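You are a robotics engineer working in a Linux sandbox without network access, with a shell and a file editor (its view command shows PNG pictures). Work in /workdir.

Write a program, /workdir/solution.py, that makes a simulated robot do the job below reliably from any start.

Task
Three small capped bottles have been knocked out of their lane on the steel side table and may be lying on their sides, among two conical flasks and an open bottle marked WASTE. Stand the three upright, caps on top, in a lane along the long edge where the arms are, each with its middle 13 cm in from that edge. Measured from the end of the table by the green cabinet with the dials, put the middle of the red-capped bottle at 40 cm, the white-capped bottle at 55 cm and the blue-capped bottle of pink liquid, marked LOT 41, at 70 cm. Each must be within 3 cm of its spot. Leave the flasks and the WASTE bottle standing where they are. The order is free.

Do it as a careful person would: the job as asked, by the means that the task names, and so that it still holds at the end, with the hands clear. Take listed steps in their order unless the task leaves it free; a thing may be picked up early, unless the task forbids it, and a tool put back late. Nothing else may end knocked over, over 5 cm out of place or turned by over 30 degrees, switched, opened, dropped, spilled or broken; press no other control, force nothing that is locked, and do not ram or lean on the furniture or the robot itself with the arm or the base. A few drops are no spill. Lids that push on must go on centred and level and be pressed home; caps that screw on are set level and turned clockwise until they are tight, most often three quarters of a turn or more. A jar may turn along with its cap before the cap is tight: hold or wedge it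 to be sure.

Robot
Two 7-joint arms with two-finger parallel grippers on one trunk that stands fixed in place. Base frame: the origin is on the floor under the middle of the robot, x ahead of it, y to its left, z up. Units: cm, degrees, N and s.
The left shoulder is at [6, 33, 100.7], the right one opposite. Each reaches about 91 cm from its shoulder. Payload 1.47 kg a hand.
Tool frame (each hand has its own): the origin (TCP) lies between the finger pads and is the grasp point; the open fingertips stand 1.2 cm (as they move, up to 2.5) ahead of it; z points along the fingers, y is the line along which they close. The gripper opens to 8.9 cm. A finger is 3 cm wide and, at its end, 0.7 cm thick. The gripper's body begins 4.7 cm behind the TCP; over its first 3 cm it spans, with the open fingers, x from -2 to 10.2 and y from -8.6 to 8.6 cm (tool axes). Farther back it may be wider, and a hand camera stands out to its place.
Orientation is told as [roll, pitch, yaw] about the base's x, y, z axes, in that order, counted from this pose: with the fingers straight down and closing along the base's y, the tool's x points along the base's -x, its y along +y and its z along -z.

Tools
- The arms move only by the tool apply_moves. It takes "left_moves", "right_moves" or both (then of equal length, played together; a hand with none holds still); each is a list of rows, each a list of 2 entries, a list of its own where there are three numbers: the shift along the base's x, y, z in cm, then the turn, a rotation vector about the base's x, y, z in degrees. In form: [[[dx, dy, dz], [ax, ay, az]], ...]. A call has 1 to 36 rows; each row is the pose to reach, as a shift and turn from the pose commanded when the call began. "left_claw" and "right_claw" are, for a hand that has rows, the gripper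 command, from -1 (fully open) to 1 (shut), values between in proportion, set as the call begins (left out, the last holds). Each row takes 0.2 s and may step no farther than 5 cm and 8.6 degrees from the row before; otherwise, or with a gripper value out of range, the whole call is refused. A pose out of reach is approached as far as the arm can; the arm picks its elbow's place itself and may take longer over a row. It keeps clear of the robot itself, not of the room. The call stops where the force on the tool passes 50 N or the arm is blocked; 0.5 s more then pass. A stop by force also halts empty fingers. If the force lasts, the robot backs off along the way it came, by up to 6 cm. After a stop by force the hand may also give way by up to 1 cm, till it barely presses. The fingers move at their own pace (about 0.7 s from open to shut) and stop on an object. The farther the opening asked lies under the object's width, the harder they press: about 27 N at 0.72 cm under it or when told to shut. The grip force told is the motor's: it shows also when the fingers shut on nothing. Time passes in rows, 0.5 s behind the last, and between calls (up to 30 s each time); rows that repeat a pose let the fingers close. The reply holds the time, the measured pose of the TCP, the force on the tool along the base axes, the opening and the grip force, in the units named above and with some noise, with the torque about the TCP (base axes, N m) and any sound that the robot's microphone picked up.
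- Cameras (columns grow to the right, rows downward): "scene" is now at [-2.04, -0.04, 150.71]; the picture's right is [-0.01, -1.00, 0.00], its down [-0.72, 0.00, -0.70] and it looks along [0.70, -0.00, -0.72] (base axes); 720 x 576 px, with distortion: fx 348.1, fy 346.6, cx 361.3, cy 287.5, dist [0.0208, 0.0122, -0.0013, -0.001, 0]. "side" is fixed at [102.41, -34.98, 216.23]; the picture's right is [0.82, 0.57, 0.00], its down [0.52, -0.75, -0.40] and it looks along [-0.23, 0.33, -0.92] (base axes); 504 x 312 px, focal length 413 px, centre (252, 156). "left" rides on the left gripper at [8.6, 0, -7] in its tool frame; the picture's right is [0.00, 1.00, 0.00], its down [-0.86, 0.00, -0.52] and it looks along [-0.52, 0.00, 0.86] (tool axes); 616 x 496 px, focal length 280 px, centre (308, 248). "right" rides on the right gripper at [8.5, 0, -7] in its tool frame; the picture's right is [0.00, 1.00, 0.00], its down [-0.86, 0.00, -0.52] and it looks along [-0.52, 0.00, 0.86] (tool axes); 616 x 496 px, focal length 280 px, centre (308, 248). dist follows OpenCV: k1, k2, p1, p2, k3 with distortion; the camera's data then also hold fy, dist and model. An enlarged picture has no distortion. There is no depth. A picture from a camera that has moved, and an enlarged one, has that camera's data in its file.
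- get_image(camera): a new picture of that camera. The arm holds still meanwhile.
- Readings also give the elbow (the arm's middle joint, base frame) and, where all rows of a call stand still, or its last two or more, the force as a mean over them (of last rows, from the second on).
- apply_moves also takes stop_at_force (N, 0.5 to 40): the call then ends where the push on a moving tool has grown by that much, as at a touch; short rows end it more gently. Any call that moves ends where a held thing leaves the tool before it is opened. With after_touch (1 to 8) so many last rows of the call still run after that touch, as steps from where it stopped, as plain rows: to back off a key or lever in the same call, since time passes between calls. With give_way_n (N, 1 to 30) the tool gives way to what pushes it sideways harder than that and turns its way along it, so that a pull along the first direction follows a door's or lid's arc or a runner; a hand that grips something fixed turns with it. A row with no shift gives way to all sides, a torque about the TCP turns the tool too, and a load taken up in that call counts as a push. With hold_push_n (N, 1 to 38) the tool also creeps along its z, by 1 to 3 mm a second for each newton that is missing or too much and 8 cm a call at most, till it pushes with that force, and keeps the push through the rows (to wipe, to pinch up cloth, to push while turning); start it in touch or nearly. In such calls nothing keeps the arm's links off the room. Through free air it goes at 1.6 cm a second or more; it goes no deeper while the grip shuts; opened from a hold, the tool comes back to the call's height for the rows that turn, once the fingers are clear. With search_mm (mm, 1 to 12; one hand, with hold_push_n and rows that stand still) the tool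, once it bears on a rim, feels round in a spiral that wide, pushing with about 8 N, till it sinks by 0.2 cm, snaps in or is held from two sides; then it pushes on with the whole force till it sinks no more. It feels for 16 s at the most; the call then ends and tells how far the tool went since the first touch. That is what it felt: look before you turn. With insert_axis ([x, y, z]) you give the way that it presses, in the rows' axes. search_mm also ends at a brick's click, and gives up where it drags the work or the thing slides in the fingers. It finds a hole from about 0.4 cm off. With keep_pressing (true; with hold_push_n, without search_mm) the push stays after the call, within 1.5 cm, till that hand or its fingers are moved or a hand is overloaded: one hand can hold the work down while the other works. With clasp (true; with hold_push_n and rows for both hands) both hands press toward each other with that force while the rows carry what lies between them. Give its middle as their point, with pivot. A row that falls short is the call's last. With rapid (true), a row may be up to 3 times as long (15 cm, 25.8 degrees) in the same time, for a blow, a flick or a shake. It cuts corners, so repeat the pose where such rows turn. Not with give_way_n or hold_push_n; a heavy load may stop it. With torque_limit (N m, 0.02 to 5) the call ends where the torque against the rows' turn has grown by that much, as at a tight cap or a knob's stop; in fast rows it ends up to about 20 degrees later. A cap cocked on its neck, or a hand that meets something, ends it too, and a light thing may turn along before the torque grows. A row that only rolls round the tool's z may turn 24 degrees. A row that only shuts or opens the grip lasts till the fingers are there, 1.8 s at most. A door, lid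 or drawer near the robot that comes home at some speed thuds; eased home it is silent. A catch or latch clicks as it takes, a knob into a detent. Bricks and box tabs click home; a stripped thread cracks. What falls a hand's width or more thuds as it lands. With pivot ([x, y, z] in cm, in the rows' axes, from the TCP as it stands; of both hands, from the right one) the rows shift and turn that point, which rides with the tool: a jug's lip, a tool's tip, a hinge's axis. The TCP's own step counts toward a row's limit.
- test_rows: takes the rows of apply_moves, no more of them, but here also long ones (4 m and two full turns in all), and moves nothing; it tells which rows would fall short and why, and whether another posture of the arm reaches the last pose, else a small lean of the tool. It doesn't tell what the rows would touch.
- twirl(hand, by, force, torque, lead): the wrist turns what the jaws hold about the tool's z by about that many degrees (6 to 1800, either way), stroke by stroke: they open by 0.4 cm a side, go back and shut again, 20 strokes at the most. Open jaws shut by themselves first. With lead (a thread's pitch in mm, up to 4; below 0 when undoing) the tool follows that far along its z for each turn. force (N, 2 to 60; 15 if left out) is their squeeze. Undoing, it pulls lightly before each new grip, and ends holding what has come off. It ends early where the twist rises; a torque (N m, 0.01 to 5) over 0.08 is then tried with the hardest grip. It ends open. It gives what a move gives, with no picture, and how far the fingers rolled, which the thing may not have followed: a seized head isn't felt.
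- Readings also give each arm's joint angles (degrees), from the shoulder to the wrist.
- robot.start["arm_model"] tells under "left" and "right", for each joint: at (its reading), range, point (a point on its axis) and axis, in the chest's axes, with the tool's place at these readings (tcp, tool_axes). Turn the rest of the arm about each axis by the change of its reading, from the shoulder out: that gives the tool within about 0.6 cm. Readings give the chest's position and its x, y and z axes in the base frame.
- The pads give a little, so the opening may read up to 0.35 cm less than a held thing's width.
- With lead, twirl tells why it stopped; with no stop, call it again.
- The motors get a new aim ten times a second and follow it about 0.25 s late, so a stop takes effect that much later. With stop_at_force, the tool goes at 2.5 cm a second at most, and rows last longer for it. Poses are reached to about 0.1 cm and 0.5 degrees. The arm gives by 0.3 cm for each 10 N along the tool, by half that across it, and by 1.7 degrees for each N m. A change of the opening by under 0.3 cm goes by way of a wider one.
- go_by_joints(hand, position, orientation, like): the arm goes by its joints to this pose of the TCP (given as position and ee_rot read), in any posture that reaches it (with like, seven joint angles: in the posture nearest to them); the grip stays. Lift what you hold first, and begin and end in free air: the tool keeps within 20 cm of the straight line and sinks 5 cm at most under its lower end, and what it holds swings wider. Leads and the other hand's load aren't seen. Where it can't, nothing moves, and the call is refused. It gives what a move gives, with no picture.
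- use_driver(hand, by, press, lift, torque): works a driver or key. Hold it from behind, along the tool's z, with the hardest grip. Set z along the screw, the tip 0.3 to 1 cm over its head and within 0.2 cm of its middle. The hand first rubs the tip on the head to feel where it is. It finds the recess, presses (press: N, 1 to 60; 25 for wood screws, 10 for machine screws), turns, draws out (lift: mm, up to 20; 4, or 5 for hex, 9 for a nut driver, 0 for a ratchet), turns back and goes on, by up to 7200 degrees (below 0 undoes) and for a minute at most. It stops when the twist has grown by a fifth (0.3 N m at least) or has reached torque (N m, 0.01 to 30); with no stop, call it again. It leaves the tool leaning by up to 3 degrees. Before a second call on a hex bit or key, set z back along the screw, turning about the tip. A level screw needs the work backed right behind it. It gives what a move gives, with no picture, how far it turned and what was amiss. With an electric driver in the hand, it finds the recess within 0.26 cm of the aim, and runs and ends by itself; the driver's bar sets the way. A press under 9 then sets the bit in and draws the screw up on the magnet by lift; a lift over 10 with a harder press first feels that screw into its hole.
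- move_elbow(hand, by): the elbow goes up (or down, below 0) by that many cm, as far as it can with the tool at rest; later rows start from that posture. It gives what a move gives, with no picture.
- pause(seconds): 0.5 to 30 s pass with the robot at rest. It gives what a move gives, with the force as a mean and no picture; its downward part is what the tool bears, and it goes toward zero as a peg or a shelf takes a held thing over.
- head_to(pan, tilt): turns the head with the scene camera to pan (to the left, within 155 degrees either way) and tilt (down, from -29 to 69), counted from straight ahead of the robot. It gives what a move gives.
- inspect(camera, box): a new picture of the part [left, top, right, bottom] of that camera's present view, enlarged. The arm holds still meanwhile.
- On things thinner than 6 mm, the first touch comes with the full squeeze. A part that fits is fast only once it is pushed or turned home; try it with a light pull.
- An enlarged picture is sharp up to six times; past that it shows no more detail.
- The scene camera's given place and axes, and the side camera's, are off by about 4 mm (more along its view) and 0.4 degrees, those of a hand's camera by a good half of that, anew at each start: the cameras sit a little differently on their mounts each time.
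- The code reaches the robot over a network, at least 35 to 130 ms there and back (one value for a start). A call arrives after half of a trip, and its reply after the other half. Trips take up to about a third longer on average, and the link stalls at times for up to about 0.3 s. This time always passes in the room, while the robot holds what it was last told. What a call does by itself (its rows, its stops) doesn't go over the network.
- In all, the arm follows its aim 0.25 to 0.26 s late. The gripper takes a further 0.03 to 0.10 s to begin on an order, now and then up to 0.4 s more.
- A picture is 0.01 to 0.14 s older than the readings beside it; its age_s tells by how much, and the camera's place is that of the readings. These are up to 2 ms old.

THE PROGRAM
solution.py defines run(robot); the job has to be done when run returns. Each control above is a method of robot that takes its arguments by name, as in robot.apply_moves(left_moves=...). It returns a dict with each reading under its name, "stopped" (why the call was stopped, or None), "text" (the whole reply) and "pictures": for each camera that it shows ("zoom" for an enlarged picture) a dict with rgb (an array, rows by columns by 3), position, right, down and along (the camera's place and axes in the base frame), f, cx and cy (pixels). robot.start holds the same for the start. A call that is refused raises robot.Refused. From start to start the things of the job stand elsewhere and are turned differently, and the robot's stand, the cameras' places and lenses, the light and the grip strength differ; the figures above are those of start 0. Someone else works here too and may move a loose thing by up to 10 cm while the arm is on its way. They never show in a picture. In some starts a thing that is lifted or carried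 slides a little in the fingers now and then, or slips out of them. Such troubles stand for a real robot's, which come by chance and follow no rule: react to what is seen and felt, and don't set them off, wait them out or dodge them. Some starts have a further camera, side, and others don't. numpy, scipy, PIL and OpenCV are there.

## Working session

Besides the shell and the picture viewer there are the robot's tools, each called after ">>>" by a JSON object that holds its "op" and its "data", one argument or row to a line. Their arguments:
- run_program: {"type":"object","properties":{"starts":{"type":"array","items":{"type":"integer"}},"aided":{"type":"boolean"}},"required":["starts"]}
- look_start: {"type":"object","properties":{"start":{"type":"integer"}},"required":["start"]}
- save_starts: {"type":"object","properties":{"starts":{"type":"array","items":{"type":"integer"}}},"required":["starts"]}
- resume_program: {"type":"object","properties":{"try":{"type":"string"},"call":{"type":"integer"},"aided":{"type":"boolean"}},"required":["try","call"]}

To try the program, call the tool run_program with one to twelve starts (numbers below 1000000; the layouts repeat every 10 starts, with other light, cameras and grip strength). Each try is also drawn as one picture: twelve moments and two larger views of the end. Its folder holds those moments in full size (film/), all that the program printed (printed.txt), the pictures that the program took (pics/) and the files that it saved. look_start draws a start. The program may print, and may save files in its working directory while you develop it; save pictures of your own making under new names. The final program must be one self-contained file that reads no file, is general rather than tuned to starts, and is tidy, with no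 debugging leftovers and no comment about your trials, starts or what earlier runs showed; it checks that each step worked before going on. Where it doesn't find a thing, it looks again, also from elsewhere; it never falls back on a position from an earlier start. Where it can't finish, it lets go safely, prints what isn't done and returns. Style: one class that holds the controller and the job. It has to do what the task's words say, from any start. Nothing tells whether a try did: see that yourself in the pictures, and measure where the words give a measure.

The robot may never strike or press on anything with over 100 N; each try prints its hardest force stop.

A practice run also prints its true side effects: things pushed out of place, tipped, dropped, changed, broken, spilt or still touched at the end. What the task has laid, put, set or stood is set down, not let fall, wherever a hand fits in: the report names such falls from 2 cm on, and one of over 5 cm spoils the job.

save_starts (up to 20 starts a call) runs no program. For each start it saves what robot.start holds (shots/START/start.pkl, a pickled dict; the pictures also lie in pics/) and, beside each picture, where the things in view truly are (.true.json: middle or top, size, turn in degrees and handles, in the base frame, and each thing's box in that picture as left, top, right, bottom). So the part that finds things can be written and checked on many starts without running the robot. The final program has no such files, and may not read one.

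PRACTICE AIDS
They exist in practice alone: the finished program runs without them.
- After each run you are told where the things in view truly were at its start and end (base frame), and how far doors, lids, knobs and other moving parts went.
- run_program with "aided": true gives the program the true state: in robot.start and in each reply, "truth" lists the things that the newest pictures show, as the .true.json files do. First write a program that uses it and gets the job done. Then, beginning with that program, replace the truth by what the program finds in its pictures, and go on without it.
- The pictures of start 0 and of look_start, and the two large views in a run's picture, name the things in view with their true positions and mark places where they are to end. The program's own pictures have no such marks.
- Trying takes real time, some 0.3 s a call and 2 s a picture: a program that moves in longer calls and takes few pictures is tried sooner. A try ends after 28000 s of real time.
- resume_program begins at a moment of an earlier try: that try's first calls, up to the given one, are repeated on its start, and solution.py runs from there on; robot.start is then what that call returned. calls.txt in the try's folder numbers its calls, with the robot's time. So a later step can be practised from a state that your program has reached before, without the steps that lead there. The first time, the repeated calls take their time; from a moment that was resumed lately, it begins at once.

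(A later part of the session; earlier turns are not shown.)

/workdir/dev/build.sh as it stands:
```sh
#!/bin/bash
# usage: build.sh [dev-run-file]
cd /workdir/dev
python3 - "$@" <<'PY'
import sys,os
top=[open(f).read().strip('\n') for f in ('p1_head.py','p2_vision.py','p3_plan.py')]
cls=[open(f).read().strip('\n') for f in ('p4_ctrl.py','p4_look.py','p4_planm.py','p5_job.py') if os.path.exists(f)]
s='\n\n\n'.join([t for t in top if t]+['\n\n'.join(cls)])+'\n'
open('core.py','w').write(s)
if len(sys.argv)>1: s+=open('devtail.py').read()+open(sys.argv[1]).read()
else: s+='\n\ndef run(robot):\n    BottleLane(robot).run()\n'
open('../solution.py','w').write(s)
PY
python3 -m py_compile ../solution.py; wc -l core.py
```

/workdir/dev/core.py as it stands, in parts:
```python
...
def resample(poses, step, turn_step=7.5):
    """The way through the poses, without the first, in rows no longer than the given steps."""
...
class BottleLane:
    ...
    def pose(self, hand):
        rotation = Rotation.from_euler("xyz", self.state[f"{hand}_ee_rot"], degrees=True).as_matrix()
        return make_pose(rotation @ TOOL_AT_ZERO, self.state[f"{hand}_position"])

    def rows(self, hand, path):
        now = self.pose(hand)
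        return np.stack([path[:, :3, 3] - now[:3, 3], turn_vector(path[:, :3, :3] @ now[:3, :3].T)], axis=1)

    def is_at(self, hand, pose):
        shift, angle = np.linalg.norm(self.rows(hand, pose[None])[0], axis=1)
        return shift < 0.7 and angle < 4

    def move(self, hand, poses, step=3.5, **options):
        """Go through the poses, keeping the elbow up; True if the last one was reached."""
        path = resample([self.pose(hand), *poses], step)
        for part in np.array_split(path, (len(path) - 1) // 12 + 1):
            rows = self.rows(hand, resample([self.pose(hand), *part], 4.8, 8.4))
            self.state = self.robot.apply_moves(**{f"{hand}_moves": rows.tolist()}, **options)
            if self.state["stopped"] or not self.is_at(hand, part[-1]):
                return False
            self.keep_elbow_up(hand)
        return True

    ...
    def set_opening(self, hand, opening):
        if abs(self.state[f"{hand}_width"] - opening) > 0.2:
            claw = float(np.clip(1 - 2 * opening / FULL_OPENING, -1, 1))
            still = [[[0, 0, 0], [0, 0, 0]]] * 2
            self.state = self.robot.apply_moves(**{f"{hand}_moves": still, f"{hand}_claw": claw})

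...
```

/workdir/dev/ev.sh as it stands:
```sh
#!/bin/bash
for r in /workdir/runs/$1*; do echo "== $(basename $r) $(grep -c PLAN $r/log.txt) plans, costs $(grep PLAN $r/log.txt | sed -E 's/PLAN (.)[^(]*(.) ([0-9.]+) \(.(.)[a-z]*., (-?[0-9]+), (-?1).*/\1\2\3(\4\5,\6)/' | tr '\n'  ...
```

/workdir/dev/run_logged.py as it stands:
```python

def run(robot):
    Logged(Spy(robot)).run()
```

```bash
cd /workdir; awk '/PLAN red/{f=1} f' runs/021_start399998/log.txt | grep -v saved | cut -c1-260; echo; awk '/PLAN blue/{f=1} f' runs/021_start322221/log.txt | grep -v saved | cut -c1-200 | head -24
```

```text
PLAN red[60.1, -16.1, 90.6]^ 7.1 ('right', 25, 1, -10, 8.9) 17 92.5
  104.1 go_by r [66.5, -26.4, 109.8] w 8.87 g 0.1 Fz -0.3 J [4, 7, 5, 96, -9, 53, -161] E [15, -32, 129]
  105.6 apply r [66.2, -26.6, 97.0] w 8.87 g 0.0 Fz -1.0 J [3, 11, 4, 112, -12, 33, -157] E [16, -32, 129]
 SEEN near blue[60.3, 14.0, 90.6]^ 0.49; waste[86.3, -9.8, 93.0]^ 0.32; white[60.3, -1.3, 91.4]^ 0.28; flask[83.5, 7.3, 92.1]^ 0.27; flask[81.1, -26.7, 92.1]^ 0.16; red[70.5, -27.0, 87.6][-1.0, -0.01, 0.0] 0.65
  test_rows every row is in reach
  111.8 apply r [70.6, -26.9, 87.8] w 8.87 g 0.0 Fz -1.0 J [8, 26, -2, 106, -15, 24, -152] E [23, -31, 125]
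  113.2 apply r [70.7, -26.9, 87.9] w 5.34 g 27.7 Fz 1.0 J [8, 26, -2, 106, -14, 24, -152] E [23, -31, 125]
 SEEN grip red[70.6, -26.8, 87.5][-0.99, 0.17, 0.0] 0.50
 hold [ 0.05  0.1  -0.09] 0.1
  116.5 apply r [65.9, -21.8, 93.3] w 0.0 g 22.1 Fz 12.1 J [3, 42, 5, 61, 10, 89, -136] E [30, -31, 119]
  test_rows right hand would fall short: row 6, 7, 8 (row 6: the arm is stretched; short by 1.3 cm and 0.0 degrees; another posture of the arm reaches the last pose)
  test_rows every row is in reach
  117.9 apply r [65.7, -21.7, 94.2] w 0.0 g 22.1 Fz 1.2 J [3, 43, 5, 59, 10, 92, -136] E [29, -32, 119] !! stopped in row 3 (right hand): the held thing left the tool; the commanded pose is now the measured one
  119.2 apply r [67.3, -23.2, 99.6] w 0.0 g 22.3 Fz -0.2 J [2, 58, 6, 23, 8, 112, -133] E [34, -31, 112] !! right hand out of reach, approached as far as the arm can: row 4 (row 4: the arm is stretched; short by 1.3 cm and 0.0 degrees)
  120.4 apply r [65.9, -21.9, 99.2] w 0.0 g 22.1 Fz -1.4 J [2, 44, 6, 48, 10, 100, -134] E [30, -32, 118]
  122.5 apply r [57.8, -22.6, 109.8] w 0.0 g 22.6 Fz -0.3 J [0, 24, 7, 63, 11, 105, -133] E [23, -32, 125]
  124.9 apply r [57.8, -22.6, 109.8] w 8.88 g 0.1 Fz 0.1 J [0, 24, 7, 63, 11, 105, -133] E [23, -32, 125]
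EVENT failure ('red', 'right', 25, 1)
  127.5 go_by r [46.0, -31.1, 115.7] w 8.88 g 0.0 Fz -0.4 J [-18, -45, -1, 149, 74, 54, -93] E [-10, -28, 125]
 SEEN survey red[67.0, -19.5, 87.6][-0.82, 0.58, 0.0] 0.68; blue[60.3, 14.0, 90.6]^ 0.74; waste[86.1, -9.7, 93.0]^ 0.41; white[60.3, -1.3, 91.4]^ 0.40; flask[83.6, 7.4, 92.1]^ 0.38; flask[80.4, -26.5, 92.1]^ 0.34
PLAN red[60.1, -16.1, 90.6]^ 1.8 ('right', 35, 1, 0, 8.9) 15 92.6
  135.5 go_by r [62.3, -16.2, 109.9] w 8.88 g 0.0 Fz -0.2 J [22, 7, 6, 96, -36, 64, -105] E [14, -29, 129]
  136.9 apply r [62.3, -16.2, 96.0] w 8.88 g 0.2 Fz 0.1 J [26, 12, -1, 110, -43, 47, -92] E [16, -28, 128]
 SEEN near blue[60.3, 14.0, 90.6]^ 0.49; waste[86.4, -9.8, 93.0]^ 0.23; white[60.3, -1.2, 91.4]^ 0.28; flask[83.4, 7.3, 92.1]^ 0.26; flask[80.8, -26.8, 92.1]^ 0.20; red[67.3, -19.5, 87.6][-0.82, 0.57, 0.0] 0.70
  test_rows every row is in reach
  143.2 apply r [67.3, -19.5, 88.1] w 8.88 g 0.0 Fz -0.2 J [22, 25, -4, 107, -47, 36, -90] E [22, -27, 125]
  144.6 apply r [67.3, -19.4, 88.1] w 5.45 g 28.3 Fz -0.1 J [22, 25, -4, 107, -47, 36, -90] E [22, -27, 125]
 SEEN grip red[67.4, -19.4, 87.6][-0.83, 0.55, 0.0] 0.55
 hold [ 0.14  0.05 -0.2 ] 1.2
  147.8 apply r [63.9, -18.0, 92.9] w 3.92 g 27.7 Fz 4.5 J [3, 30, 11, 83, 6, 71, -112] E [25, -31, 123]
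  149.8 apply r [60.6, -16.8, 93.2] w 3.92 g 28.1 Fz 26.5 J [-18, 30, 19, 96, 48, 74, -123] E [24, -38, 124]
 SEEN held red[60.1, -12.8, 90.7][-0.12, 0.55, 0.83] 0.70
EVENT slid [-0.44  3.66 -2.48] 35.1
EVENT aside ('red[59.1, -16.1, 87.6][-0.5, 0.87, 0.0]', np.float64(0.4))
  153.9 apply r [58.2, -16.1, 92.0] w 3.92 g 27.1 Fz 7.8 J [6, 16, 13, 105, -4, 57, -98] E [19, -30, 127]
 SEEN held red[58.5, -16.2, 87.2][-0.48, 0.88, -0.01] 0.65
 hold [ 0.08 -0.31 -0.11] 0.0
  155.8 apply r [58.7, -16.1, 93.3] w 3.92 g 28.3 Fz -2.3 J [6, 17, 13, 102, -4, 60, -100] E [19, -30, 127]
 SEEN held red[59.0, -16.1, 88.6][-0.5, 0.86, -0.0] 0.66
 hold [ 0.   -0.03  0.03] 0.0
  158.8 apply r [58.7, -16.0, 92.0] w 3.92 g 27.6 Fz -1.4 J [6, 17, 13, 104, -4, 58, -99] E [19, -30, 127] !! TOUCH
  160.2 apply r [58.7, -16.0, 92.0] w 8.89 g 0.1 Fz -0.2 J [6, 18, 13, 103, -4, 58, -99] E [19, -30, 127]
  test_rows every row is in reach
  test_rows every row is in reach
  162.0 apply r [58.4, -16.3, 102.0] w 8.89 g 0.1 Fz -0.8 J [6, 13, 14, 93, -3, 73, -100] E [17, -31, 128]
  163.3 apply r [58.4, -16.1, 109.8] w 8.89 g 0.1 Fz -0.3 J [6, 14, 14, 78, -3, 86, -100] E [18, -30, 128]
EVENT failure ('red', 'right', 35, 1)
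  165.7 go_by r [46.0, -31.0, 115.7] w 8.89 g 0.0 Fz 0.3 J [-18, -45, -1, 149, 74, 54, -93] E [-10, -28, 125]
 SEEN survey red[58.8, -15.9, 87.6][-0.51, 0.86, 0.0] 0.73; blue[60.3, 14.0, 90.6]^ 0.74; waste[86.0, -9.8, 93.0]^ 0.41; white[60.3, -1.3, 91.4]^ 0.41; flask[83.6, 7.5, 92.1]^ 0.39; flask[80.4, -26.5, 92.1]^ 0.35
PLAN red[60.1, -16.1, 90.6]^ 1.7 ('right', 15, 1, 0, 8.9) 15 92.4
  173.6 go_by r [57.6, -13.8, 109.9] w 8.89 g 0.1 Fz 0.8 J [26, 14, 1, 80, -15, 86, -92] E [17, -28, 128]
  175.1 apply r [57.4, -13.7, 97.3] w 8.89 g 0.0 Fz 0.2 J [25, 14, 2, 100, -17, 66, -87] E [17, -28, 128]
 SEEN near blue[60.3, 14.0, 90.6]^ 0.49; waste[85.5, -9.6, 93.0]^ 0.19; white[60.2, -1.3, 91.4]^ 0.30; flask[83.4, 7.3, 92.1]^ 0.26; flask[80.6, -26.7, 92.1]^ 0.19; red[58.8, -16.0, 87.6][-0.49, 0.87, 0.0] 0.71
  test_rows every row is in reach
  181.3 apply r [58.9, -16.1, 87.9] w 8.89 g 0.1 Fz 0.3 J [22, 20, 0, 107, -19, 53, -85] E [20, -27, 126]
  183.2 apply r [58.9, -16.2, 87.9] w 5.4 g 27.7 Fz 0.0 J [22, 20, 0, 107, -19, 53, -85] E [20, -27, 126]
 SEEN grip red[58.9, -16.0, 87.5][-0.49, 0.87, -0.0] 0.57
 hold [ 0.    0.06 -0.16] 0.5
  186.0 apply r [60.1, -16.3, 92.2] w 5.4 g 27.5 Fz -2.1 J [-1, 27, 9, 92, 26, 72, -115] E [24, -32, 125]
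  188.2 apply r [60.1, -16.4, 91.8] w 5.4 g 28.1 Fz -2.6 J [-18, 42, 15, 89, 58, 90, -131] E [29, -39, 119]
 SEEN held red[60.2, -16.3, 91.9]^ 0.70
 hold [ 0.13 -0.1  -0.05] 0.2
  191.1 apply r [60.2, -16.4, 90.4] w 5.4 g 28.0 Fz 0.3 J [-18, 44, 15, 88, 57, 89, -132] E [29, -39, 118] !! TOUCH
  192.5 apply r [60.2, -16.4, 90.4] w 8.89 g 0.0 Fz 0.4 J [-18, 44, 15, 88, 57, 89, -132] E [29, -39, 118]
  test_rows every row is in reach
  test_rows every row is in reach
  194.3 apply r [62.5, -25.7, 92.9] w 8.89 g 0.1 Fz 0.9 J [-24, 50, 13, 74, 53, 100, -128] E [30, -42, 116]
  195.9 apply r [62.6, -25.7, 109.9] w 8.89 g 0.0 Fz 0.2 J [-27, 41, 17, 65, 57, 109, -111] E [27, -42, 120]
  198.4 go_by r [45.9, -31.0, 115.7] w 8.89 g 0.1 Fz -0.8 J [-18, -45, -1, 149, 74, 54, -93] E [-10, -28, 125]
 SEEN survey red[60.2, -16.2, 90.6]^ 0.73; blue[60.3, 14.0, 90.6]^ 0.74; waste[85.9, -9.7, 93.0]^ 0.41; white[60.2, -1.4, 91.4]^ 0.41; flask[83.6, 7.5, 92.1]^ 0.38; flask[80.4, -26.5, 92.1]^ 0.34

PLAN blue[60.1, 19.1, 90.9]^ 6.0 ('left', 25, 1, 10, 8.9) 18 92.8
  105.6 go_by l [69.6, 27.9, 110.1] w 8.88 g 0.0 Fz 0.4 J [3, 13, 4, 88, -10, 56, -158] E [18, 32, 128]
  107.0 apply l [69.7, 28.0, 97.7] w 8.88 g 0.2 Fz 0.4 J [6, 17, 0, 103, -12, 37, -155] E [19, 31, 128]
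 SEEN near red[60.3, -10.9, 90.9]^ 0.52; waste[86.2, 12.7, 93.2]^ 0.31; white[60.3, 3.8, 91.7]^ 0.24; flask[80.1, -4.3, 92.3]^ 0.28; flask[82.2, 29.5, 92.3]^ 0.13; blue[73.7, 28.6, 87.9][-1.0, 0.01, 0
  test_rows every row is in reach
  113.3 apply l [73.6, 28.5, 88.0] w 8.88 g 0.1 Fz -0.4 J [5, 31, 0, 99, -13, 27, -156] E [26, 32, 123]
  114.7 apply l [73.6, 28.5, 87.9] w 5.59 g 22.1 Fz -0.3 J [5, 31, 0, 99, -13, 27, -156] E [26, 32, 123]
 SEEN grip blue[73.8, 28.7, 87.8][-0.98, -0.18, -0.0] 0.52
 hold [0.2  0.23 0.15] 1.0
  118.1 apply l [66.9, 23.8, 92.6] w 5.11 g 21.6 Fz 4.2 J [0, 45, 5, 58, 13, 90, -130] E [30, 33, 118]
  120.3 apply l [60.6, 19.6, 92.7] w 5.07 g 21.7 Fz 13.2 J [-17, 32, 11, 98, 58, 81, -130] E [25, 38, 123]
 SEEN held blue[60.5, 17.0, 90.7][-0.06, -0.42, 0.91] 0.67
EVENT slid [-0.03 -2.33 -2.06] 25.6
EVENT aside ('blue[59.1, 19.1, 87.9][-0.5, -0.87, 0.0]', np.float64(0.4))
  124.6 apply l [58.0, 18.6, 91.4] w 5.07 g 21.6 Fz -2.4 J [10, 15, 6, 107, -1, 56, -103] E [18, 30, 127]
 SEEN held blue[58.5, 19.0, 87.8][-0.48, -0.88, -0.02] 0.68
 hold [-0.13 -0.07 -0.33] 0.9
  126.6 apply l [58.8, 18.7, 92.7] w 5.07 g 21.3 Fz -1.9 J [9, 16, 6, 104, 0, 59, -105] E [19, 30, 127]
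 SEEN held blue[59.1, 19.0, 89.3][-0.5, -0.87, 0.0] 0.68
 hold [-0.1  -0.05  0.2 ] 0.1
  129.8 apply l [58.7, 18.7, 91.0] w 5.07 g 21.3 Fz -0.8 J [9, 17, 6, 106, 0, 56, -105] E [19, 30, 127] !! TOUCH
  131.2 apply l [58.7, 18.8, 91.0] w 8.86 g 0.0 Fz -0.3 J [9, 17, 6, 106, 0, 56, -106] E [19, 30, 127]
  test_rows every row is in reach
  test_rows every row is in reach
```

View /workdir/runs/021_start399998/film.png

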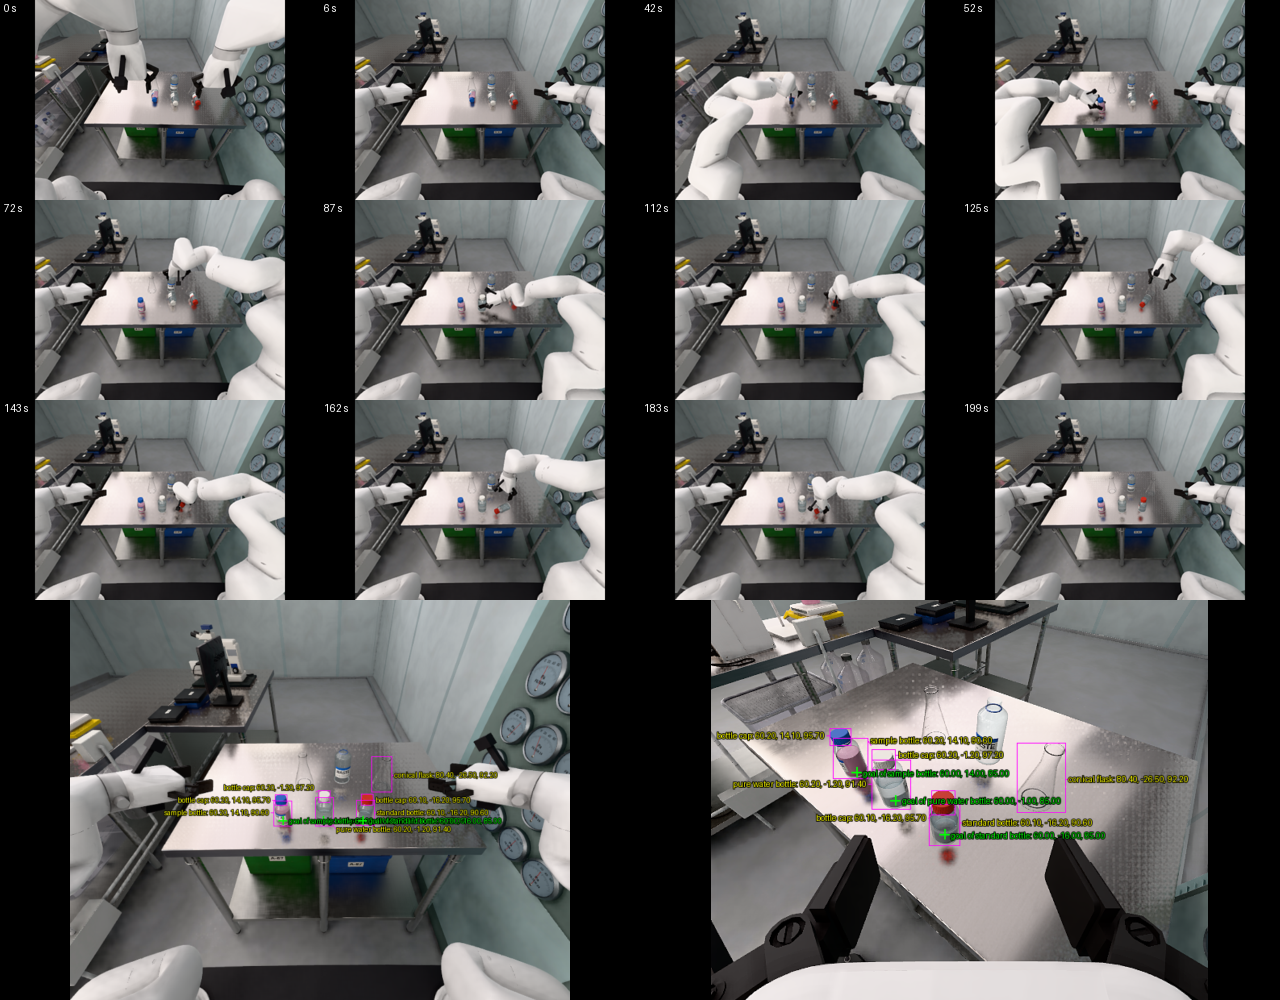

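```bash
cd /workdir/dev; python3 - <<'E'
s=open('p4_ctrl.py').read()
for old,new in [
 ('''        """Go through the poses, keeping the elbow up; True if the last one was reached."""
        path = resample([self.pose(hand), *poses], step)
''','''        """Go through the poses, keeping the elbow up; True if the last one was reached with the grip unchanged."""
        path, opening = resample([self.pose(hand), *poses], step), self.opening(hand)
'''),
 ('''            if self.state["stopped"] or not self.is_at(hand, part[-1]):
''','''            if self.state["stopped"] or not self.is_at(hand, part[-1]) or abs(self.opening(hand) - opening) > 0.35:
'''),
 ('''    def rows(self, hand, path):
''','''    def opening(self, hand):
        return self.state[f"{hand}_WIDTH"]

    def rows(self, hand, path):
''')]:
    assert old in s,old; s=s.replace(old,new)
s=s.replace('self.state[f"{hand}_width"]','self.opening(hand)').replace('_WIDTH"]','_width"]')
open('p4_ctrl.py','w').write(s)
E
./build.sh run_logged.py; grep -n "_width\|self.opening" core.py; awk 'length>120' core.py
```

```text
975 core.py
559:        return self.state[f"{hand}_width"]
571:        path, opening = resample([self.pose(hand), *poses], step), self.opening(hand)
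575:            if self.state["stopped"] or not self.is_at(hand, part[-1]) or abs(self.opening(hand) - opening) > 0.35:
603:        if abs(self.opening(hand) - opening) > 0.2:
609:        return self.state[f"{hand}_finger_force"] > 5 and self.opening(hand) > 1.5
612:        return abs(self.opening(hand) + 0.15 - 2 * radius_of(name)) < 0.55
632:        pose, opening = self.pose(hand), self.opening(hand)
```

>>> {"op": "run_program", "data": {
  "starts": [399998,322221,730123,552965,511110,522221,533332,544443,555554,566665,577776,588889]
}}

```text
start 399998: the program ran to its end; ended at 209 s after 140 calls; force stops 0; side effects: none; picture: runs/022_start399998/film.png
truly, at the start (base frame, cm): pure water bottle middle [70.3, -9.7, 88.1], turned 91.0 degrees; side table top top [85.0, 0.0, 85.0], turned 180.0 degrees; sample bottle middle [73.8, 6.9, 87.7], turned 88.0 degrees; standard bottle middle [70.5, -27.1, 87.8], turned 90.0 degrees
truly, at the end (base frame, cm): pure water bottle middle [60.1, -0.9, 91.4], turned 75.0 degrees; side table top top [85.0, 0.0, 85.0], turned 180.0 degrees; sample bottle middle [59.9, 13.9, 90.6], turned -115.0 degrees; standard bottle middle [60.1, -16.1, 90.6], turned 99.0 degrees; bottle cap middle [60.1, -16.1, 95.7], turned 99.0 degrees; bottle cap middle [59.9, 13.9, 95.7], turned -115.0 degrees; bottle cap middle [60.1, -0.9, 97.2], turned 75.0 degrees; conical flask middle [80.5, -26.6, 92.2], turned -179.0 degrees

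start 322221: the program ran to its end; ended at 136 s after 90 calls; force stops 0; side effects: none; picture: runs/022_start322221/film.png
truly, at the start (base frame, cm): pure water bottle middle [70.3, 11.6, 88.1], turned 91.0 degrees; side table top top [85.0, 5.0, 85.0], turned 180.0 degrees; sample bottle middle [73.8, 28.6, 87.8], turned 90.0 degrees; standard bottle middle [70.5, -4.8, 87.8], turned 90.0 degrees; bottle cap middle [64.5, 11.5, 88.1], turned 91.0 degrees
truly, at the end (base frame, cm): pure water bottle middle [60.2, 3.8, 91.4], turned -140.0 degrees; side table top top [85.0, 5.0, 85.0], turned 180.0 degrees; sample bottle middle [60.2, 19.2, 90.6], turned -118.0 degrees; standard bottle middle [60.2, -10.8, 90.6], turned 89.0 degrees; bottle cap middle [60.2, 19.2, 95.7], turned -118.0 degrees; bottle cap middle [60.2, -10.8, 95.7], turned 89.0 degrees; bottle cap middle [60.2, 3.8, 97.2], turned -140.0 degrees

start 730123: the program ran to its end; ended at 133 s after 94 calls; force stops 0; side effects: none; picture: runs/022_start730123/film.png
truly, at the start (base frame, cm): pure water bottle middle [66.9, -1.2, 88.1], turned 91.0 degrees; side table top top [85.0, 0.0, 85.0], turned -180.0 degrees; sample bottle middle [70.3, 16.7, 87.8], turned 90.0 degrees; standard bottle middle [67.1, -17.6, 87.8], turned 90.0 degrees; bottle cap middle [61.1, -1.2, 88.1], turned 91.0 degrees; bottle cap middle [65.3, 16.7, 87.8], turned 90.0 degrees
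truly, at the end (base frame, cm): pure water bottle middle [59.9, -1.1, 91.4], turned -125.0 degrees; side table top top [85.0, 0.0, 85.0], turned -180.0 degrees; sample bottle middle [59.8, 13.9, 90.6], turned -112.0 degrees; standard bottle middle [60.1, -15.9, 90.6], turned 86.0 degrees; bottle cap middle [60.1, -15.9, 95.7], turned 86.0 degrees; bottle cap middle [59.8, 13.9, 95.7], turned -112.0 degrees; bottle cap middle [59.9, -1.1, 97.2], turned -125.0 degrees; conical flask middle [76.9, -17.0, 92.2], turned 180.0 degrees

start 552965: the program ran to its end; ended at 138 s after 101 calls; force stops 0; side effects: none; picture: runs/022_start552965/film.png
truly, at the start (base frame, cm): pure water bottle middle [75.3, -14.0, 88.1], turned 91.0 degrees; side table top top [90.0, 5.0, 85.0], turned 180.0 degrees; sample bottle middle [78.8, 3.7, 87.7], turned 88.0 degrees; standard bottle middle [75.5, -30.2, 87.8], turned 90.0 degrees
truly, at the end (base frame, cm): pure water bottle middle [64.8, 4.2, 91.4], turned 27.0 degrees; side table top top [90.0, 5.0, 85.0], turned 180.0 degrees; sample bottle middle [65.0, 18.5, 90.6], turned -105.0 degrees; standard bottle middle [64.9, -11.0, 90.6], turned 55.0 degrees; bottle cap middle [65.0, 18.5, 95.7], turned -105.0 degrees; bottle cap middle [64.9, -11.0, 95.7], turned 55.0 degrees; bottle cap middle [64.8, 4.2, 97.2], turned 27.0 degrees

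start 511110: the program ran to its end; ended at 133 s after 91 calls; force stops 0; side effects: none; picture: runs/022_start511110/film.png
truly, at the start (base frame, cm): pure water bottle middle [62.9, -1.6, 88.1], turned 91.0 degrees; side table top top [85.0, 0.0, 85.0], turned 180.0 degrees; sample bottle middle [66.4, 16.5, 87.8], turned 90.0 degrees; standard bottle middle [63.1, -17.6, 87.8], turned 90.0 degrees; bottle cap middle [58.1, -17.6, 87.8], turned 90.0 degrees; bottle cap middle [57.1, -1.6, 88.1], turned 91.0 degrees
truly, at the end (base frame, cm): pure water bottle middle [60.0, -1.4, 91.4], turned -117.0 degrees; side table top top [85.0, 0.0, 85.0], turned 180.0 degrees; sample bottle middle [59.8, 13.7, 90.6], turned -120.0 degrees; standard bottle middle [60.1, -15.8, 90.6], turned 40.0 degrees; bottle cap middle [60.1, -15.8, 95.7], turned 40.0 degrees; bottle cap middle [59.8, 13.7, 95.7], turned -120.0 degrees; bottle cap middle [60.0, -1.4, 97.2], turned -117.0 degrees; conical flask middle [73.1, -17.1, 92.2], turned -179.0 degrees; conical flask middle [76.2, 17.0, 92.2], turned 180.0 degrees

start 522221: the program ran to its end; ended at 134 s after 94 calls; force stops 0; side effects: none; picture: runs/022_start522221/film.png
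truly, at the start (base frame, cm): pure water bottle middle [70.3, 11.6, 88.1], turned 91.0 degrees; side table top top [85.0, 5.0, 85.0], turned -180.0 degrees; sample bottle middle [73.8, 28.6, 87.8], turned 90.0 degrees; standard bottle middle [70.5, -4.8, 87.8], turned 90.0 degrees
truly, at the end (base frame, cm): pure water bottle middle [60.1, 4.2, 91.4], turned -135.0 degrees; side table top top [85.0, 5.0, 85.0], turned -180.0 degrees; sample bottle middle [60.1, 18.8, 90.6], turned -121.0 degrees; standard bottle middle [60.0, -10.5, 90.6], turned 90.0 degrees; bottle cap middle [60.1, 18.8, 95.7], turned -121.0 degrees; bottle cap middle [60.0, -10.5, 95.7], turned 90.0 degrees; bottle cap middle [60.1, 4.2, 97.2], turned -135.0 degrees

start 533332: the program ran to its end; ended at 135 s after 91 calls; force stops 0; side effects: none; picture: runs/022_start533332/film.png
truly, at the start (base frame, cm): pure water bottle middle [63.5, -1.5, 88.1], turned 91.0 degrees; side table top top [85.0, 0.0, 85.0], turned 180.0 degrees; sample bottle middle [67.0, 16.5, 87.8], turned 90.0 degrees; standard bottle middle [63.7, -17.6, 87.8], turned 90.0 degrees; bottle cap middle [58.7, -17.6, 87.8], turned 90.0 degrees; bottle cap middle [57.7, -1.5, 88.1], turned 91.0 degrees
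truly, at the end (base frame, cm): pure water bottle middle [60.0, -1.1, 91.4], turned 20.0 degrees; side table top top [85.0, 0.0, 85.0], turned 180.0 degrees; sample bottle middle [60.2, 14.3, 90.6], turned -114.0 degrees; standard bottle middle [60.2, -15.8, 90.6], turned 26.0 degrees; bottle cap middle [60.2, -15.8, 95.7], turned 26.0 degrees; bottle cap middle [60.2, 14.3, 95.7], turned -114.0 degrees; bottle cap middle [60.0, -1.1, 97.2], turned 20.0 degrees; conical flask middle [73.6, -17.1, 92.2], turned -179.0 degrees; conical flask middle [77.0, 17.0, 92.2], turned 179.0 degrees

start 544443: the program ran to its end; ended at 205 s after 138 calls; force stops 0; side effects: none; picture: runs/022_start544443/film.png
truly, at the start (base frame, cm): pure water bottle middle [66.9, -1.2, 88.1], turned 91.0 degrees; side table top top [85.0, 0.0, 85.0], turned 180.0 degrees; sample bottle middle [70.3, 16.6, 87.8], turned 90.0 degrees; standard bottle middle [67.1, -17.6, 87.8], turned 90.0 degrees
truly, at the end (base frame, cm): pure water bottle middle [60.1, -1.3, 91.4], turned -100.0 degrees; side table top top [85.0, 0.0, 85.0], turned 180.0 degrees; sample bottle middle [60.1, 13.8, 90.6], turned -116.0 degrees; standard bottle middle [60.0, -15.6, 90.6], turned 86.0 degrees; bottle cap middle [60.0, -15.6, 95.7], turned 86.0 degrees; bottle cap middle [60.1, 13.8, 95.7], turned -116.0 degrees; bottle cap middle [60.1, -1.3, 97.2], turned -100.0 degrees; conical flask middle [76.9, -17.0, 92.2], turned 180.0 degrees

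start 555554: the program ran to its end; ended at 136 s after 90 calls; force stops 0; side effects: none; picture: runs/022_start555554/film.png
truly, at the start (base frame, cm): pure water bottle middle [70.3, -13.8, 88.1], turned 91.0 degrees; side table top top [85.0, 0.0, 85.0], turned 180.0 degrees; sample bottle middle [73.8, 2.1, 87.7], turned 88.0 degrees; standard bottle middle [70.5, -31.8, 87.8], turned 90.0 degrees
truly, at the end (base frame, cm): pure water bottle middle [60.1, -1.0, 91.4], turned 92.0 degrees; side table top top [85.0, 0.0, 85.0], turned 180.0 degrees; sample bottle middle [60.3, 14.1, 90.6], turned -106.0 degrees; standard bottle middle [60.1, -16.3, 90.6], turned 66.0 degrees; bottle cap middle [60.1, -16.3, 95.7], turned 66.0 degrees; bottle cap middle [60.3, 14.1, 95.7], turned -106.0 degrees; bottle cap middle [60.1, -1.0, 97.2], turned 92.0 degrees; conical flask middle [80.3, -31.3, 92.2], turned -180.0 degrees

start 566665: the program ran to its end; ended at 145 s after 97 calls; force stops 0; side effects: none; picture: runs/022_start566665/film.png
truly, at the start (base frame, cm): pure water bottle middle [75.3, -14.0, 88.1], turned 91.0 degrees; side table top top [90.0, 5.0, 85.0], turned 180.0 degrees; sample bottle middle [78.8, 3.7, 87.7], turned 88.0 degrees; standard bottle middle [75.5, -30.2, 87.8], turned 90.0 degrees
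truly, at the end (base frame, cm): pure water bottle middle [65.0, 4.0, 91.4], turned 44.0 degrees; side table top top [90.0, 5.0, 85.0], turned 180.0 degrees; sample bottle middle [64.9, 18.6, 90.6], turned -105.0 degrees; standard bottle middle [64.9, -11.0, 90.6], turned 67.0 degrees; bottle cap middle [64.9, 18.6, 95.7], turned -105.0 degrees; bottle cap middle [64.9, -11.0, 95.7], turned 67.0 degrees; bottle cap middle [65.0, 4.0, 97.2], turned 44.0 degrees

start 577776: the program ran to its end; ended at 133 s after 91 calls; force stops 0; side effects: none; picture: runs/022_start577776/film.png
truly, at the start (base frame, cm): pure water bottle middle [70.3, -12.2, 88.1], turned 91.0 degrees; side table top top [85.0, -5.0, 85.0], turned 180.0 degrees; sample bottle middle [73.7, 4.5, 87.8], turned 90.0 degrees; standard bottle middle [70.5, -29.1, 87.8], turned 91.0 degrees
truly, at the end (base frame, cm): pure water bottle middle [60.3, -6.2, 91.4], turned 91.0 degrees; side table top top [85.0, -5.0, 85.0], turned 180.0 degrees; sample bottle middle [60.3, 8.8, 90.6], turned -119.0 degrees; standard bottle middle [60.2, -21.3, 90.6], turned 89.0 degrees; bottle cap middle [60.2, -21.3, 95.7], turned 89.0 degrees; bottle cap middle [60.3, 8.8, 95.7], turned -119.0 degrees; bottle cap middle [60.3, -6.2, 97.2], turned 91.0 degrees; conical flask middle [80.6, -29.2, 92.2], turned -179.0 degrees

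start 588889: the program ran to its end; ended at 144 s after 93 calls; force stops 0; side effects: none; picture: runs/022_start588889/film.png
truly, at the start (base frame, cm): pure water bottle middle [75.3, -5.2, 88.1], turned 91.0 degrees; side table top top [90.0, 0.0, 85.0], turned -180.0 degrees; sample bottle middle [78.8, 8.3, 87.8], turned 90.0 degrees; standard bottle middle [75.5, -21.2, 87.8], turned 90.0 degrees
truly, at the end (base frame, cm): pure water bottle middle [65.1, -0.9, 91.4], turned 18.0 degrees; side table top top [90.0, 0.0, 85.0], turned -180.0 degrees; sample bottle middle [65.1, 13.7, 90.6], turned 165.0 degrees; standard bottle middle [65.2, -15.8, 90.6], turned 71.0 degrees; bottle cap middle [65.2, -15.8, 95.7], turned 71.0 degrees; bottle cap middle [65.1, 13.7, 95.7], turned 165.0 degrees; bottle cap middle [65.1, -0.9, 97.2], turned 18.0 degrees
```

```bash
cd /workdir/dev; ./ev.sh 022
```

```text
== 022_start322221 3 plans, costs r^1.5(r25,1) w^1.9(l25,1) b^6.0(l25,1)  touches 3 heads 1 elbows 0
== 022_start399998 5 plans, costs b^1.9(l25,1) b^1.8(l35,1) w^2.1(r25,1) r^6.4(r25,1) r^1.8(r35,1)  touches 3 heads 1 elbows 0
  test_rows left hand would fall short: row 6, 7 (row 6: the arm is stretched; short by 0.5 cm and 0.0 degrees; another posture of the arm reaches the last pose)
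EVENT failure ('blue', 'left', 25, 1)
EVENT slid [-0.53 -2.21 -1.25] 18.4
  test_rows right hand would fall short: row 6, 7, 8 (row 6: the arm is stretched; short by 1.2 cm and 0.0 degrees; another posture of the arm reaches the last pose)
EVENT failure ('red', 'right', 25, 1)
  50.1 apply l [64.8, 9.9, 94.0] w 0.0 g 23.0 Fz 1.2 J [16, 43, 3, 59, 7, 86, -132] E [29, 26, 119] !! stopped in row 3 (left hand): the held thing left the tool; the commanded pose is now the measured one
  51.7 apply l [66.1, 10.8, 100.5] w 0.0 g 22.7 Fz -0.9 J [16, 60, 5, 18, 6, 110, -130] E [33, 25, 111] !! left hand out of reach, approached as far as the arm can: row 4 (row 4: the arm is stretched; short by 0.3 cm and 0.0 degrees)
  167.9 apply r [66.0, -22.1, 93.2] w 0.0 g 23.5 Fz 0.1 J [3, 42, 5, 62, 8, 88, -137] E [29, -31, 119] !! stopped in row 8 (right hand): the held thing left the tool; the commanded pose is now the measured one
== 022_start511110 3 plans, costs r^4.1(r25,1) w^1.1(l25,1) b^1.7(l25,1)  touches 3 heads 1 elbows 0
== 022_start522221 3 plans, costs r^1.5(r25,1) w^2.0(l25,1) b^6.0(l25,1)  touches 3 heads 1 elbows 0
EVENT slid [ 0.18 -2.27 -0.52] 11.5
== 022_start533332 3 plans, costs b^1.9(l25,1) w^1.2(r25,1) r^4.4(r25,1)  touches 3 heads 1 elbows 0
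== 022_start544443 5 plans, costs r^2.5(r25,1) w^1.3(l25,1) w^1.4(l35,1) w^1.6(l15,1) b^2.0(l25,1)  touches 3 heads 1 elbows 0
EVENT slid [ 0.44  0.64 -5.04] 36.9
EVENT aside ('white[59.1, -0.9, 88.2][-0.5, -0.87, 0.0]', np.float64(0.5))
EVENT failure ('white', 'left', 25, 1)
EVENT failure ('white', 'left', 35, 1)
  90.7 apply l [59.3, -1.3, 94.0] w 0.0 g 20.5 Fz -0.9 J [26, 35, 3, 74, 10, 72, -94] E [25, 23, 122] !! stopped in row 6 (left hand): the held thing left the tool; the commanded pose is now the measured one
  124.4 apply l [59.9, 0.2, 93.6] w 0.01 g 20.0 Fz 1.5 J [20, 34, 12, 76, 3, 71, -97] E [25, 25, 122] !! stopped in row 7 (left hand): the held thing left the tool; the commanded pose is now the measured one
== 022_start552965 3 plans, costs b^2.9(l25,1) w^4.2(r25,1) r^9.5(r25,1)  touches 3 heads 1 elbows 0
EVENT slid [ 0.56  2.42 -0.85] 12.9
== 022_start555554 3 plans, costs b^2.4(l25,1) w^2.8(r25,1) r^9.4(r25,1)  touches 3 heads 1 elbows 0
== 022_start566665 3 plans, costs b^2.9(l25,1) w^3.9(r25,1) r^9.0(r25,1)  touches 3 heads 1 elbows 0
EVENT slid [ 0.26  1.15 -0.13] 0.5
== 022_start577776 3 plans, costs b^1.8(l25,1) w^2.1(r25,1) r^8.6(r25,1)  touches 3 heads 1 elbows 0
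== 022_start588889 3 plans, costs b^2.7(l25,1) w^2.5(r25,1) r^4.8(r25,1)  touches 3 heads 1 elbows 0
== 022_start730123 3 plans, costs r^2.5(r25,1) w^1.3(l25,1) b^1.9(l25,1)  touches 3 heads 1 elbows 0
EVENT slid [-0.16  0.22 -0.29] 5.1
EVENT moved flask[82.0, 17.2, 92.3]^
```

```bash
cd /workdir; awk '/PLAN white/{f=1} f' runs/022_start544443/log.txt | grep -v saved | cut -c1-230 | head -52
```

```text
PLAN white[60.1, -0.9, 91.6]^ 1.3 ('left', 25, 1, 0, 8.9) 22 93.4
  72.9 go_by l [62.6, -1.0, 110.1] w 8.89 g 0.0 Fz 0.4 J [34, 21, 2, 75, -18, 65, -138] E [19, 24, 126]
  75.1 apply l [62.5, -1.2, 97.2] w 8.89 g 0.1 Fz 0.5 J [33, 23, 2, 93, -22, 46, -131] E [19, 24, 126]
 SEEN near red[60.0, -15.5, 90.9]^ 0.53; blue[70.3, 16.7, 87.9][-1.0, 0.01, 0.0] 0.52; waste[82.6, -0.1, 93.2]^ 0.24; flask[76.5, -16.9, 92.3]^ 0.34; flask[79.8, 16.4, 92.3]^ 0.13; white[66.7, -1.2, 88.2][-1.0, -0.01, 0.0] 0.39
  test_rows every row is in reach
  81.7 apply l [67.1, -1.2, 88.2] w 8.89 g 0.1 Fz -0.3 J [32, 36, 0, 89, -22, 36, -132] E [24, 22, 121]
  83.1 apply l [67.1, -1.2, 88.2] w 6.12 g 27.8 Fz 3.3 J [32, 36, 0, 89, -22, 36, -132] E [24, 22, 121]
 SEEN grip white[66.9, -1.1, 88.0][-1.0, -0.01, -0.01] 0.22
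 hold [ 0.03  0.09 -0.19] 0.2
  87.1 apply l [60.6, -1.0, 92.6] w 4.34 g 26.7 Fz 2.9 J [25, 42, 6, 63, 6, 79, -116] E [27, 23, 119]
 SEEN held white[60.9, -0.5, 87.7][-0.81, -0.59, -0.02] 0.31
EVENT slid [ 0.44  0.64 -5.04] 36.9
EVENT aside ('white[59.1, -0.9, 88.2][-0.5, -0.87, 0.0]', np.float64(0.5))
  90.7 apply l [59.3, -1.3, 94.0] w 0.0 g 20.5 Fz -0.9 J [26, 35, 3, 74, 10, 72, -94] E [25, 23, 122] !! stopped in row 6 (left hand): the held thing left the tool; the commanded pose is now the measured one
  test_rows every row is in reach
  test_rows every row is in reach
  92.9 apply l [60.4, 0.5, 103.8] w 0.0 g 20.0 Fz 0.1 J [24, 36, 4, 55, 10, 89, -93] E [25, 24, 121]
  94.3 apply l [55.9, 2.6, 110.1] w 0.0 g 20.1 Fz -0.1 J [23, 25, 4, 63, 10, 93, -92] E [21, 26, 125]
  96.0 apply l [55.9, 2.5, 110.0] w 8.87 g 0.1 Fz -0.2 J [23, 25, 4, 62, 10, 93, -92] E [22, 26, 125]
EVENT failure ('white', 'left', 25, 1)
  98.5 go_by l [46.0, 31.1, 115.7] w 8.87 g 0.0 Fz 0.3 J [-18, -45, -1, 149, 74, 54, -93] E [-10, 28, 125]
 SEEN survey red[59.9, -15.4, 90.9]^ 0.72; blue[70.3, 16.8, 87.9][-1.0, -0.01, 0.0] 0.64; waste[82.4, -0.1, 93.2]^ 0.43; white[59.2, 1.1, 88.2][-0.77, -0.63, 0.0] 0.43; flask[76.4, -16.9, 92.3]^ 0.35; flask[79.8, 16.9, 92.3]^ 0.29
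PLAN white[60.1, -0.9, 91.6]^ 1.4 ('left', 35, 1, 0, 8.9) 14 93.4
  111.1 go_by l [55.0, -2.4, 110.1] w 8.87 g 0.1 Fz -1.1 J [47, 23, 3, 72, -36, 86, -88] E [17, 21, 126]
  112.7 apply l [54.9, -2.3, 96.3] w 8.87 g 0.0 Fz 0.2 J [46, 24, 3, 91, -40, 68, -76] E [18, 21, 125]
 SEEN near red[59.9, -15.4, 90.9]^ 0.39; blue[70.3, 16.8, 87.9][-1.0, -0.01, 0.0] 0.41; waste[82.5, -0.1, 93.2]^ 0.29; flask[76.5, -16.9, 92.3]^ 0.17; flask[79.0, 16.0, 92.3]^ 0.15; white[59.4, 1.0, 88.2][-0.77, -0.64, 0.0] 0.46
  test_rows every row is in reach
  119.2 apply l [59.5, 0.9, 88.1] w 8.87 g 0.0 Fz 0.4 J [43, 32, -2, 94, -42, 56, -74] E [21, 20, 123]
  120.7 apply l [59.5, 0.9, 88.1] w 6.15 g 27.9 Fz 0.2 J [43, 31, -2, 94, -42, 56, -74] E [21, 20, 123]
 SEEN grip white[59.4, 1.1, 88.2][-0.75, -0.66, -0.0] 0.25
 hold [0.01 0.27 0.07] 1.4
  124.4 apply l [59.9, 0.2, 93.6] w 0.01 g 20.0 Fz 1.5 J [20, 34, 12, 76, 3, 71, -97] E [25, 25, 122] !! stopped in row 7 (left hand): the held thing left the tool; the commanded pose is now the measured one
  test_rows every row is in reach
  test_rows every row is in reach
  126.3 apply l [60.6, 1.6, 103.5] w 0.01 g 19.8 Fz -0.1 J [20, 35, 12, 58, 2, 88, -96] E [26, 25, 121]
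  127.7 apply l [56.4, 3.7, 110.1] w 0.01 g 20.6 Fz -0.3 J [18, 25, 13, 63, 4, 93, -96] E [22, 27, 125]
  129.3 apply l [56.4, 3.7, 110.1] w 8.88 g 0.0 Fz 0.1 J [18, 25, 13, 63, 4, 93, -96] E [22, 27, 125]
EVENT failure ('white', 'left', 35, 1)
  131.8 go_by l [46.0, 31.1, 115.7] w 8.88 g 0.1 Fz 0.3 J [-18, -45, -1, 149, 74, 54, -93] E [-10, 28, 125]
 SEEN survey red[59.9, -15.4, 90.9]^ 0.72; blue[70.2, 16.8, 87.9][-1.0, -0.02, 0.0] 0.64; waste[82.3, -0.0, 93.2]^ 0.43; white[57.8, -0.8, 88.2][-0.63, -0.77, 0.0] 0.41; flask[76.5, -16.9, 92.3]^ 0.36; flask[79.8, 16.9, 92.3]^ 0.2
PLAN white[60.1, -0.9, 91.6]^ 1.6 ('left', 15, 1, 0, 8.9) 16 93.4
  143.5 go_by l [54.2, -0.9, 110.1] w 8.88 g 0.0 Fz -0.9 J [41, 25, 1, 63, -15, 93, -88] E [19, 22, 125]
  144.9 apply l [56.2, -2.6, 97.8] w 8.88 g 0.1 Fz 0.3 J [40, 29, 2, 76, -17, 75, -84] E [21, 21, 124]
 SEEN near red[60.0, -15.5, 90.9]^ 0.49; blue[70.4, 16.8, 87.9][-1.0, -0.0, 0.0] 0.43; waste[82.4, -0.0, 93.2]^ 0.25; flask[76.5, -17.0, 92.3]^ 0.25; flask[80.3, 17.1, 92.3]^ 0.17; white[58.0, -0.9, 88.2][-0.64, -0.77, 0.0] 0.42
  test_rows every row is in reach
  151.4 apply l [58.1, -0.7, 88.2] w 8.88 g 0.1 Fz -0.2 J [37, 33, 1, 86, -18, 62, -83] E [22, 21, 122]
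  153.3 apply l [58.0, -0.7, 88.2] w 5.93 g 28.0 Fz -0.2 J [37, 33, 1, 86, -18, 61, -83] E [22, 21, 122]
 SEEN grip white[58.1, -0.9, 88.0][-0.64, -0.77, -0.0] 0.27
 hold [ 0.17  0.02 -0.2 ] 0.2
  156.2 apply l [60.2, -0.8, 92.8] w 5.93 g 27.5 Fz -2.3 J [14, 34, 13, 81, 20, 65, -93] E [26, 27, 122]
  158.6 apply l [60.0, -0.9, 92.5] w 5.97 g 28.3 Fz -3.3 J [-10, 33, 29, 107, 84, 54, -134] E [26, 34, 123]
 SEEN held white[60.1, -0.9, 92.0][-0.0, 0.03, 1.0] 0.38
```

View /workdir/runs/022_start544443/film.png

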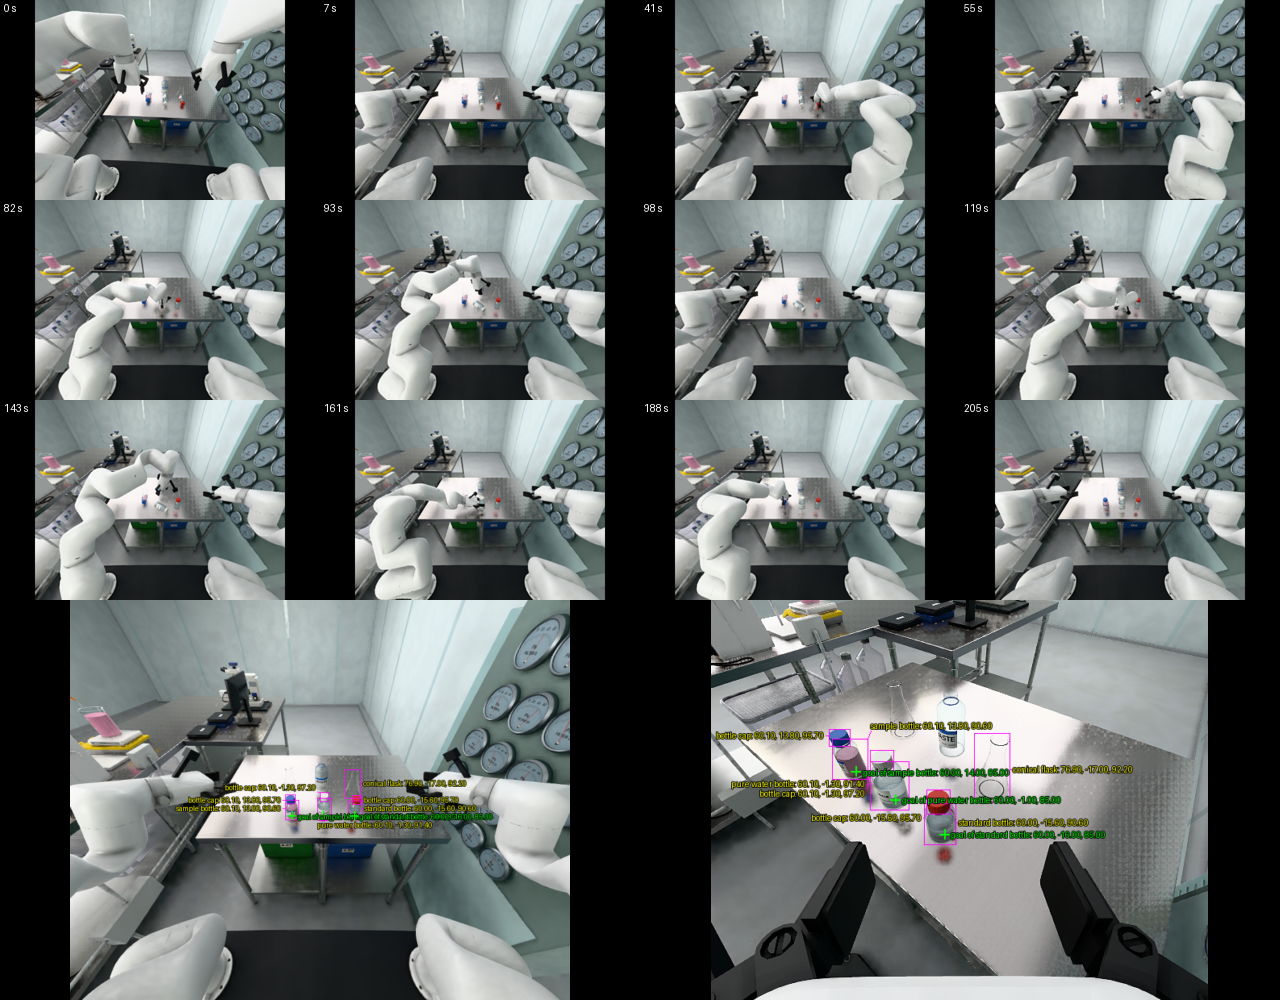

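```bash
cd /workdir/dev && ./build.sh && cd .. && tail -22 solution.py && grep -n -i "pickle\|open(\|truth\|debug\|imwrite" solution.py; awk 'length>120' solution.py; md5sum solution.py; cp solution.py dev/final_023.py
```

```text
975 core.py
        for _ in range(MOST_MOVES):
            plan = self.next_move()
            if plan is None:
                return
            self.carry_out(plan)
            self.survey()

    def run(self):
        try:
            if self.locate_table():
                self.stand_bottles()
            else:
                print("The table wasn't found.")
        except self.robot.Refused as refusal:
            print(f"The robot refused a call: {refusal}")
        for name in SPOTS:
            if not self.is_done(name):
                print(f"Not done: the {name}-capped bottle isn't seen standing on its spot.")


def run(robot):
    BottleLane(robot).run()
c4faed073a931e1655fe4af25595c5c3  solution.py
```

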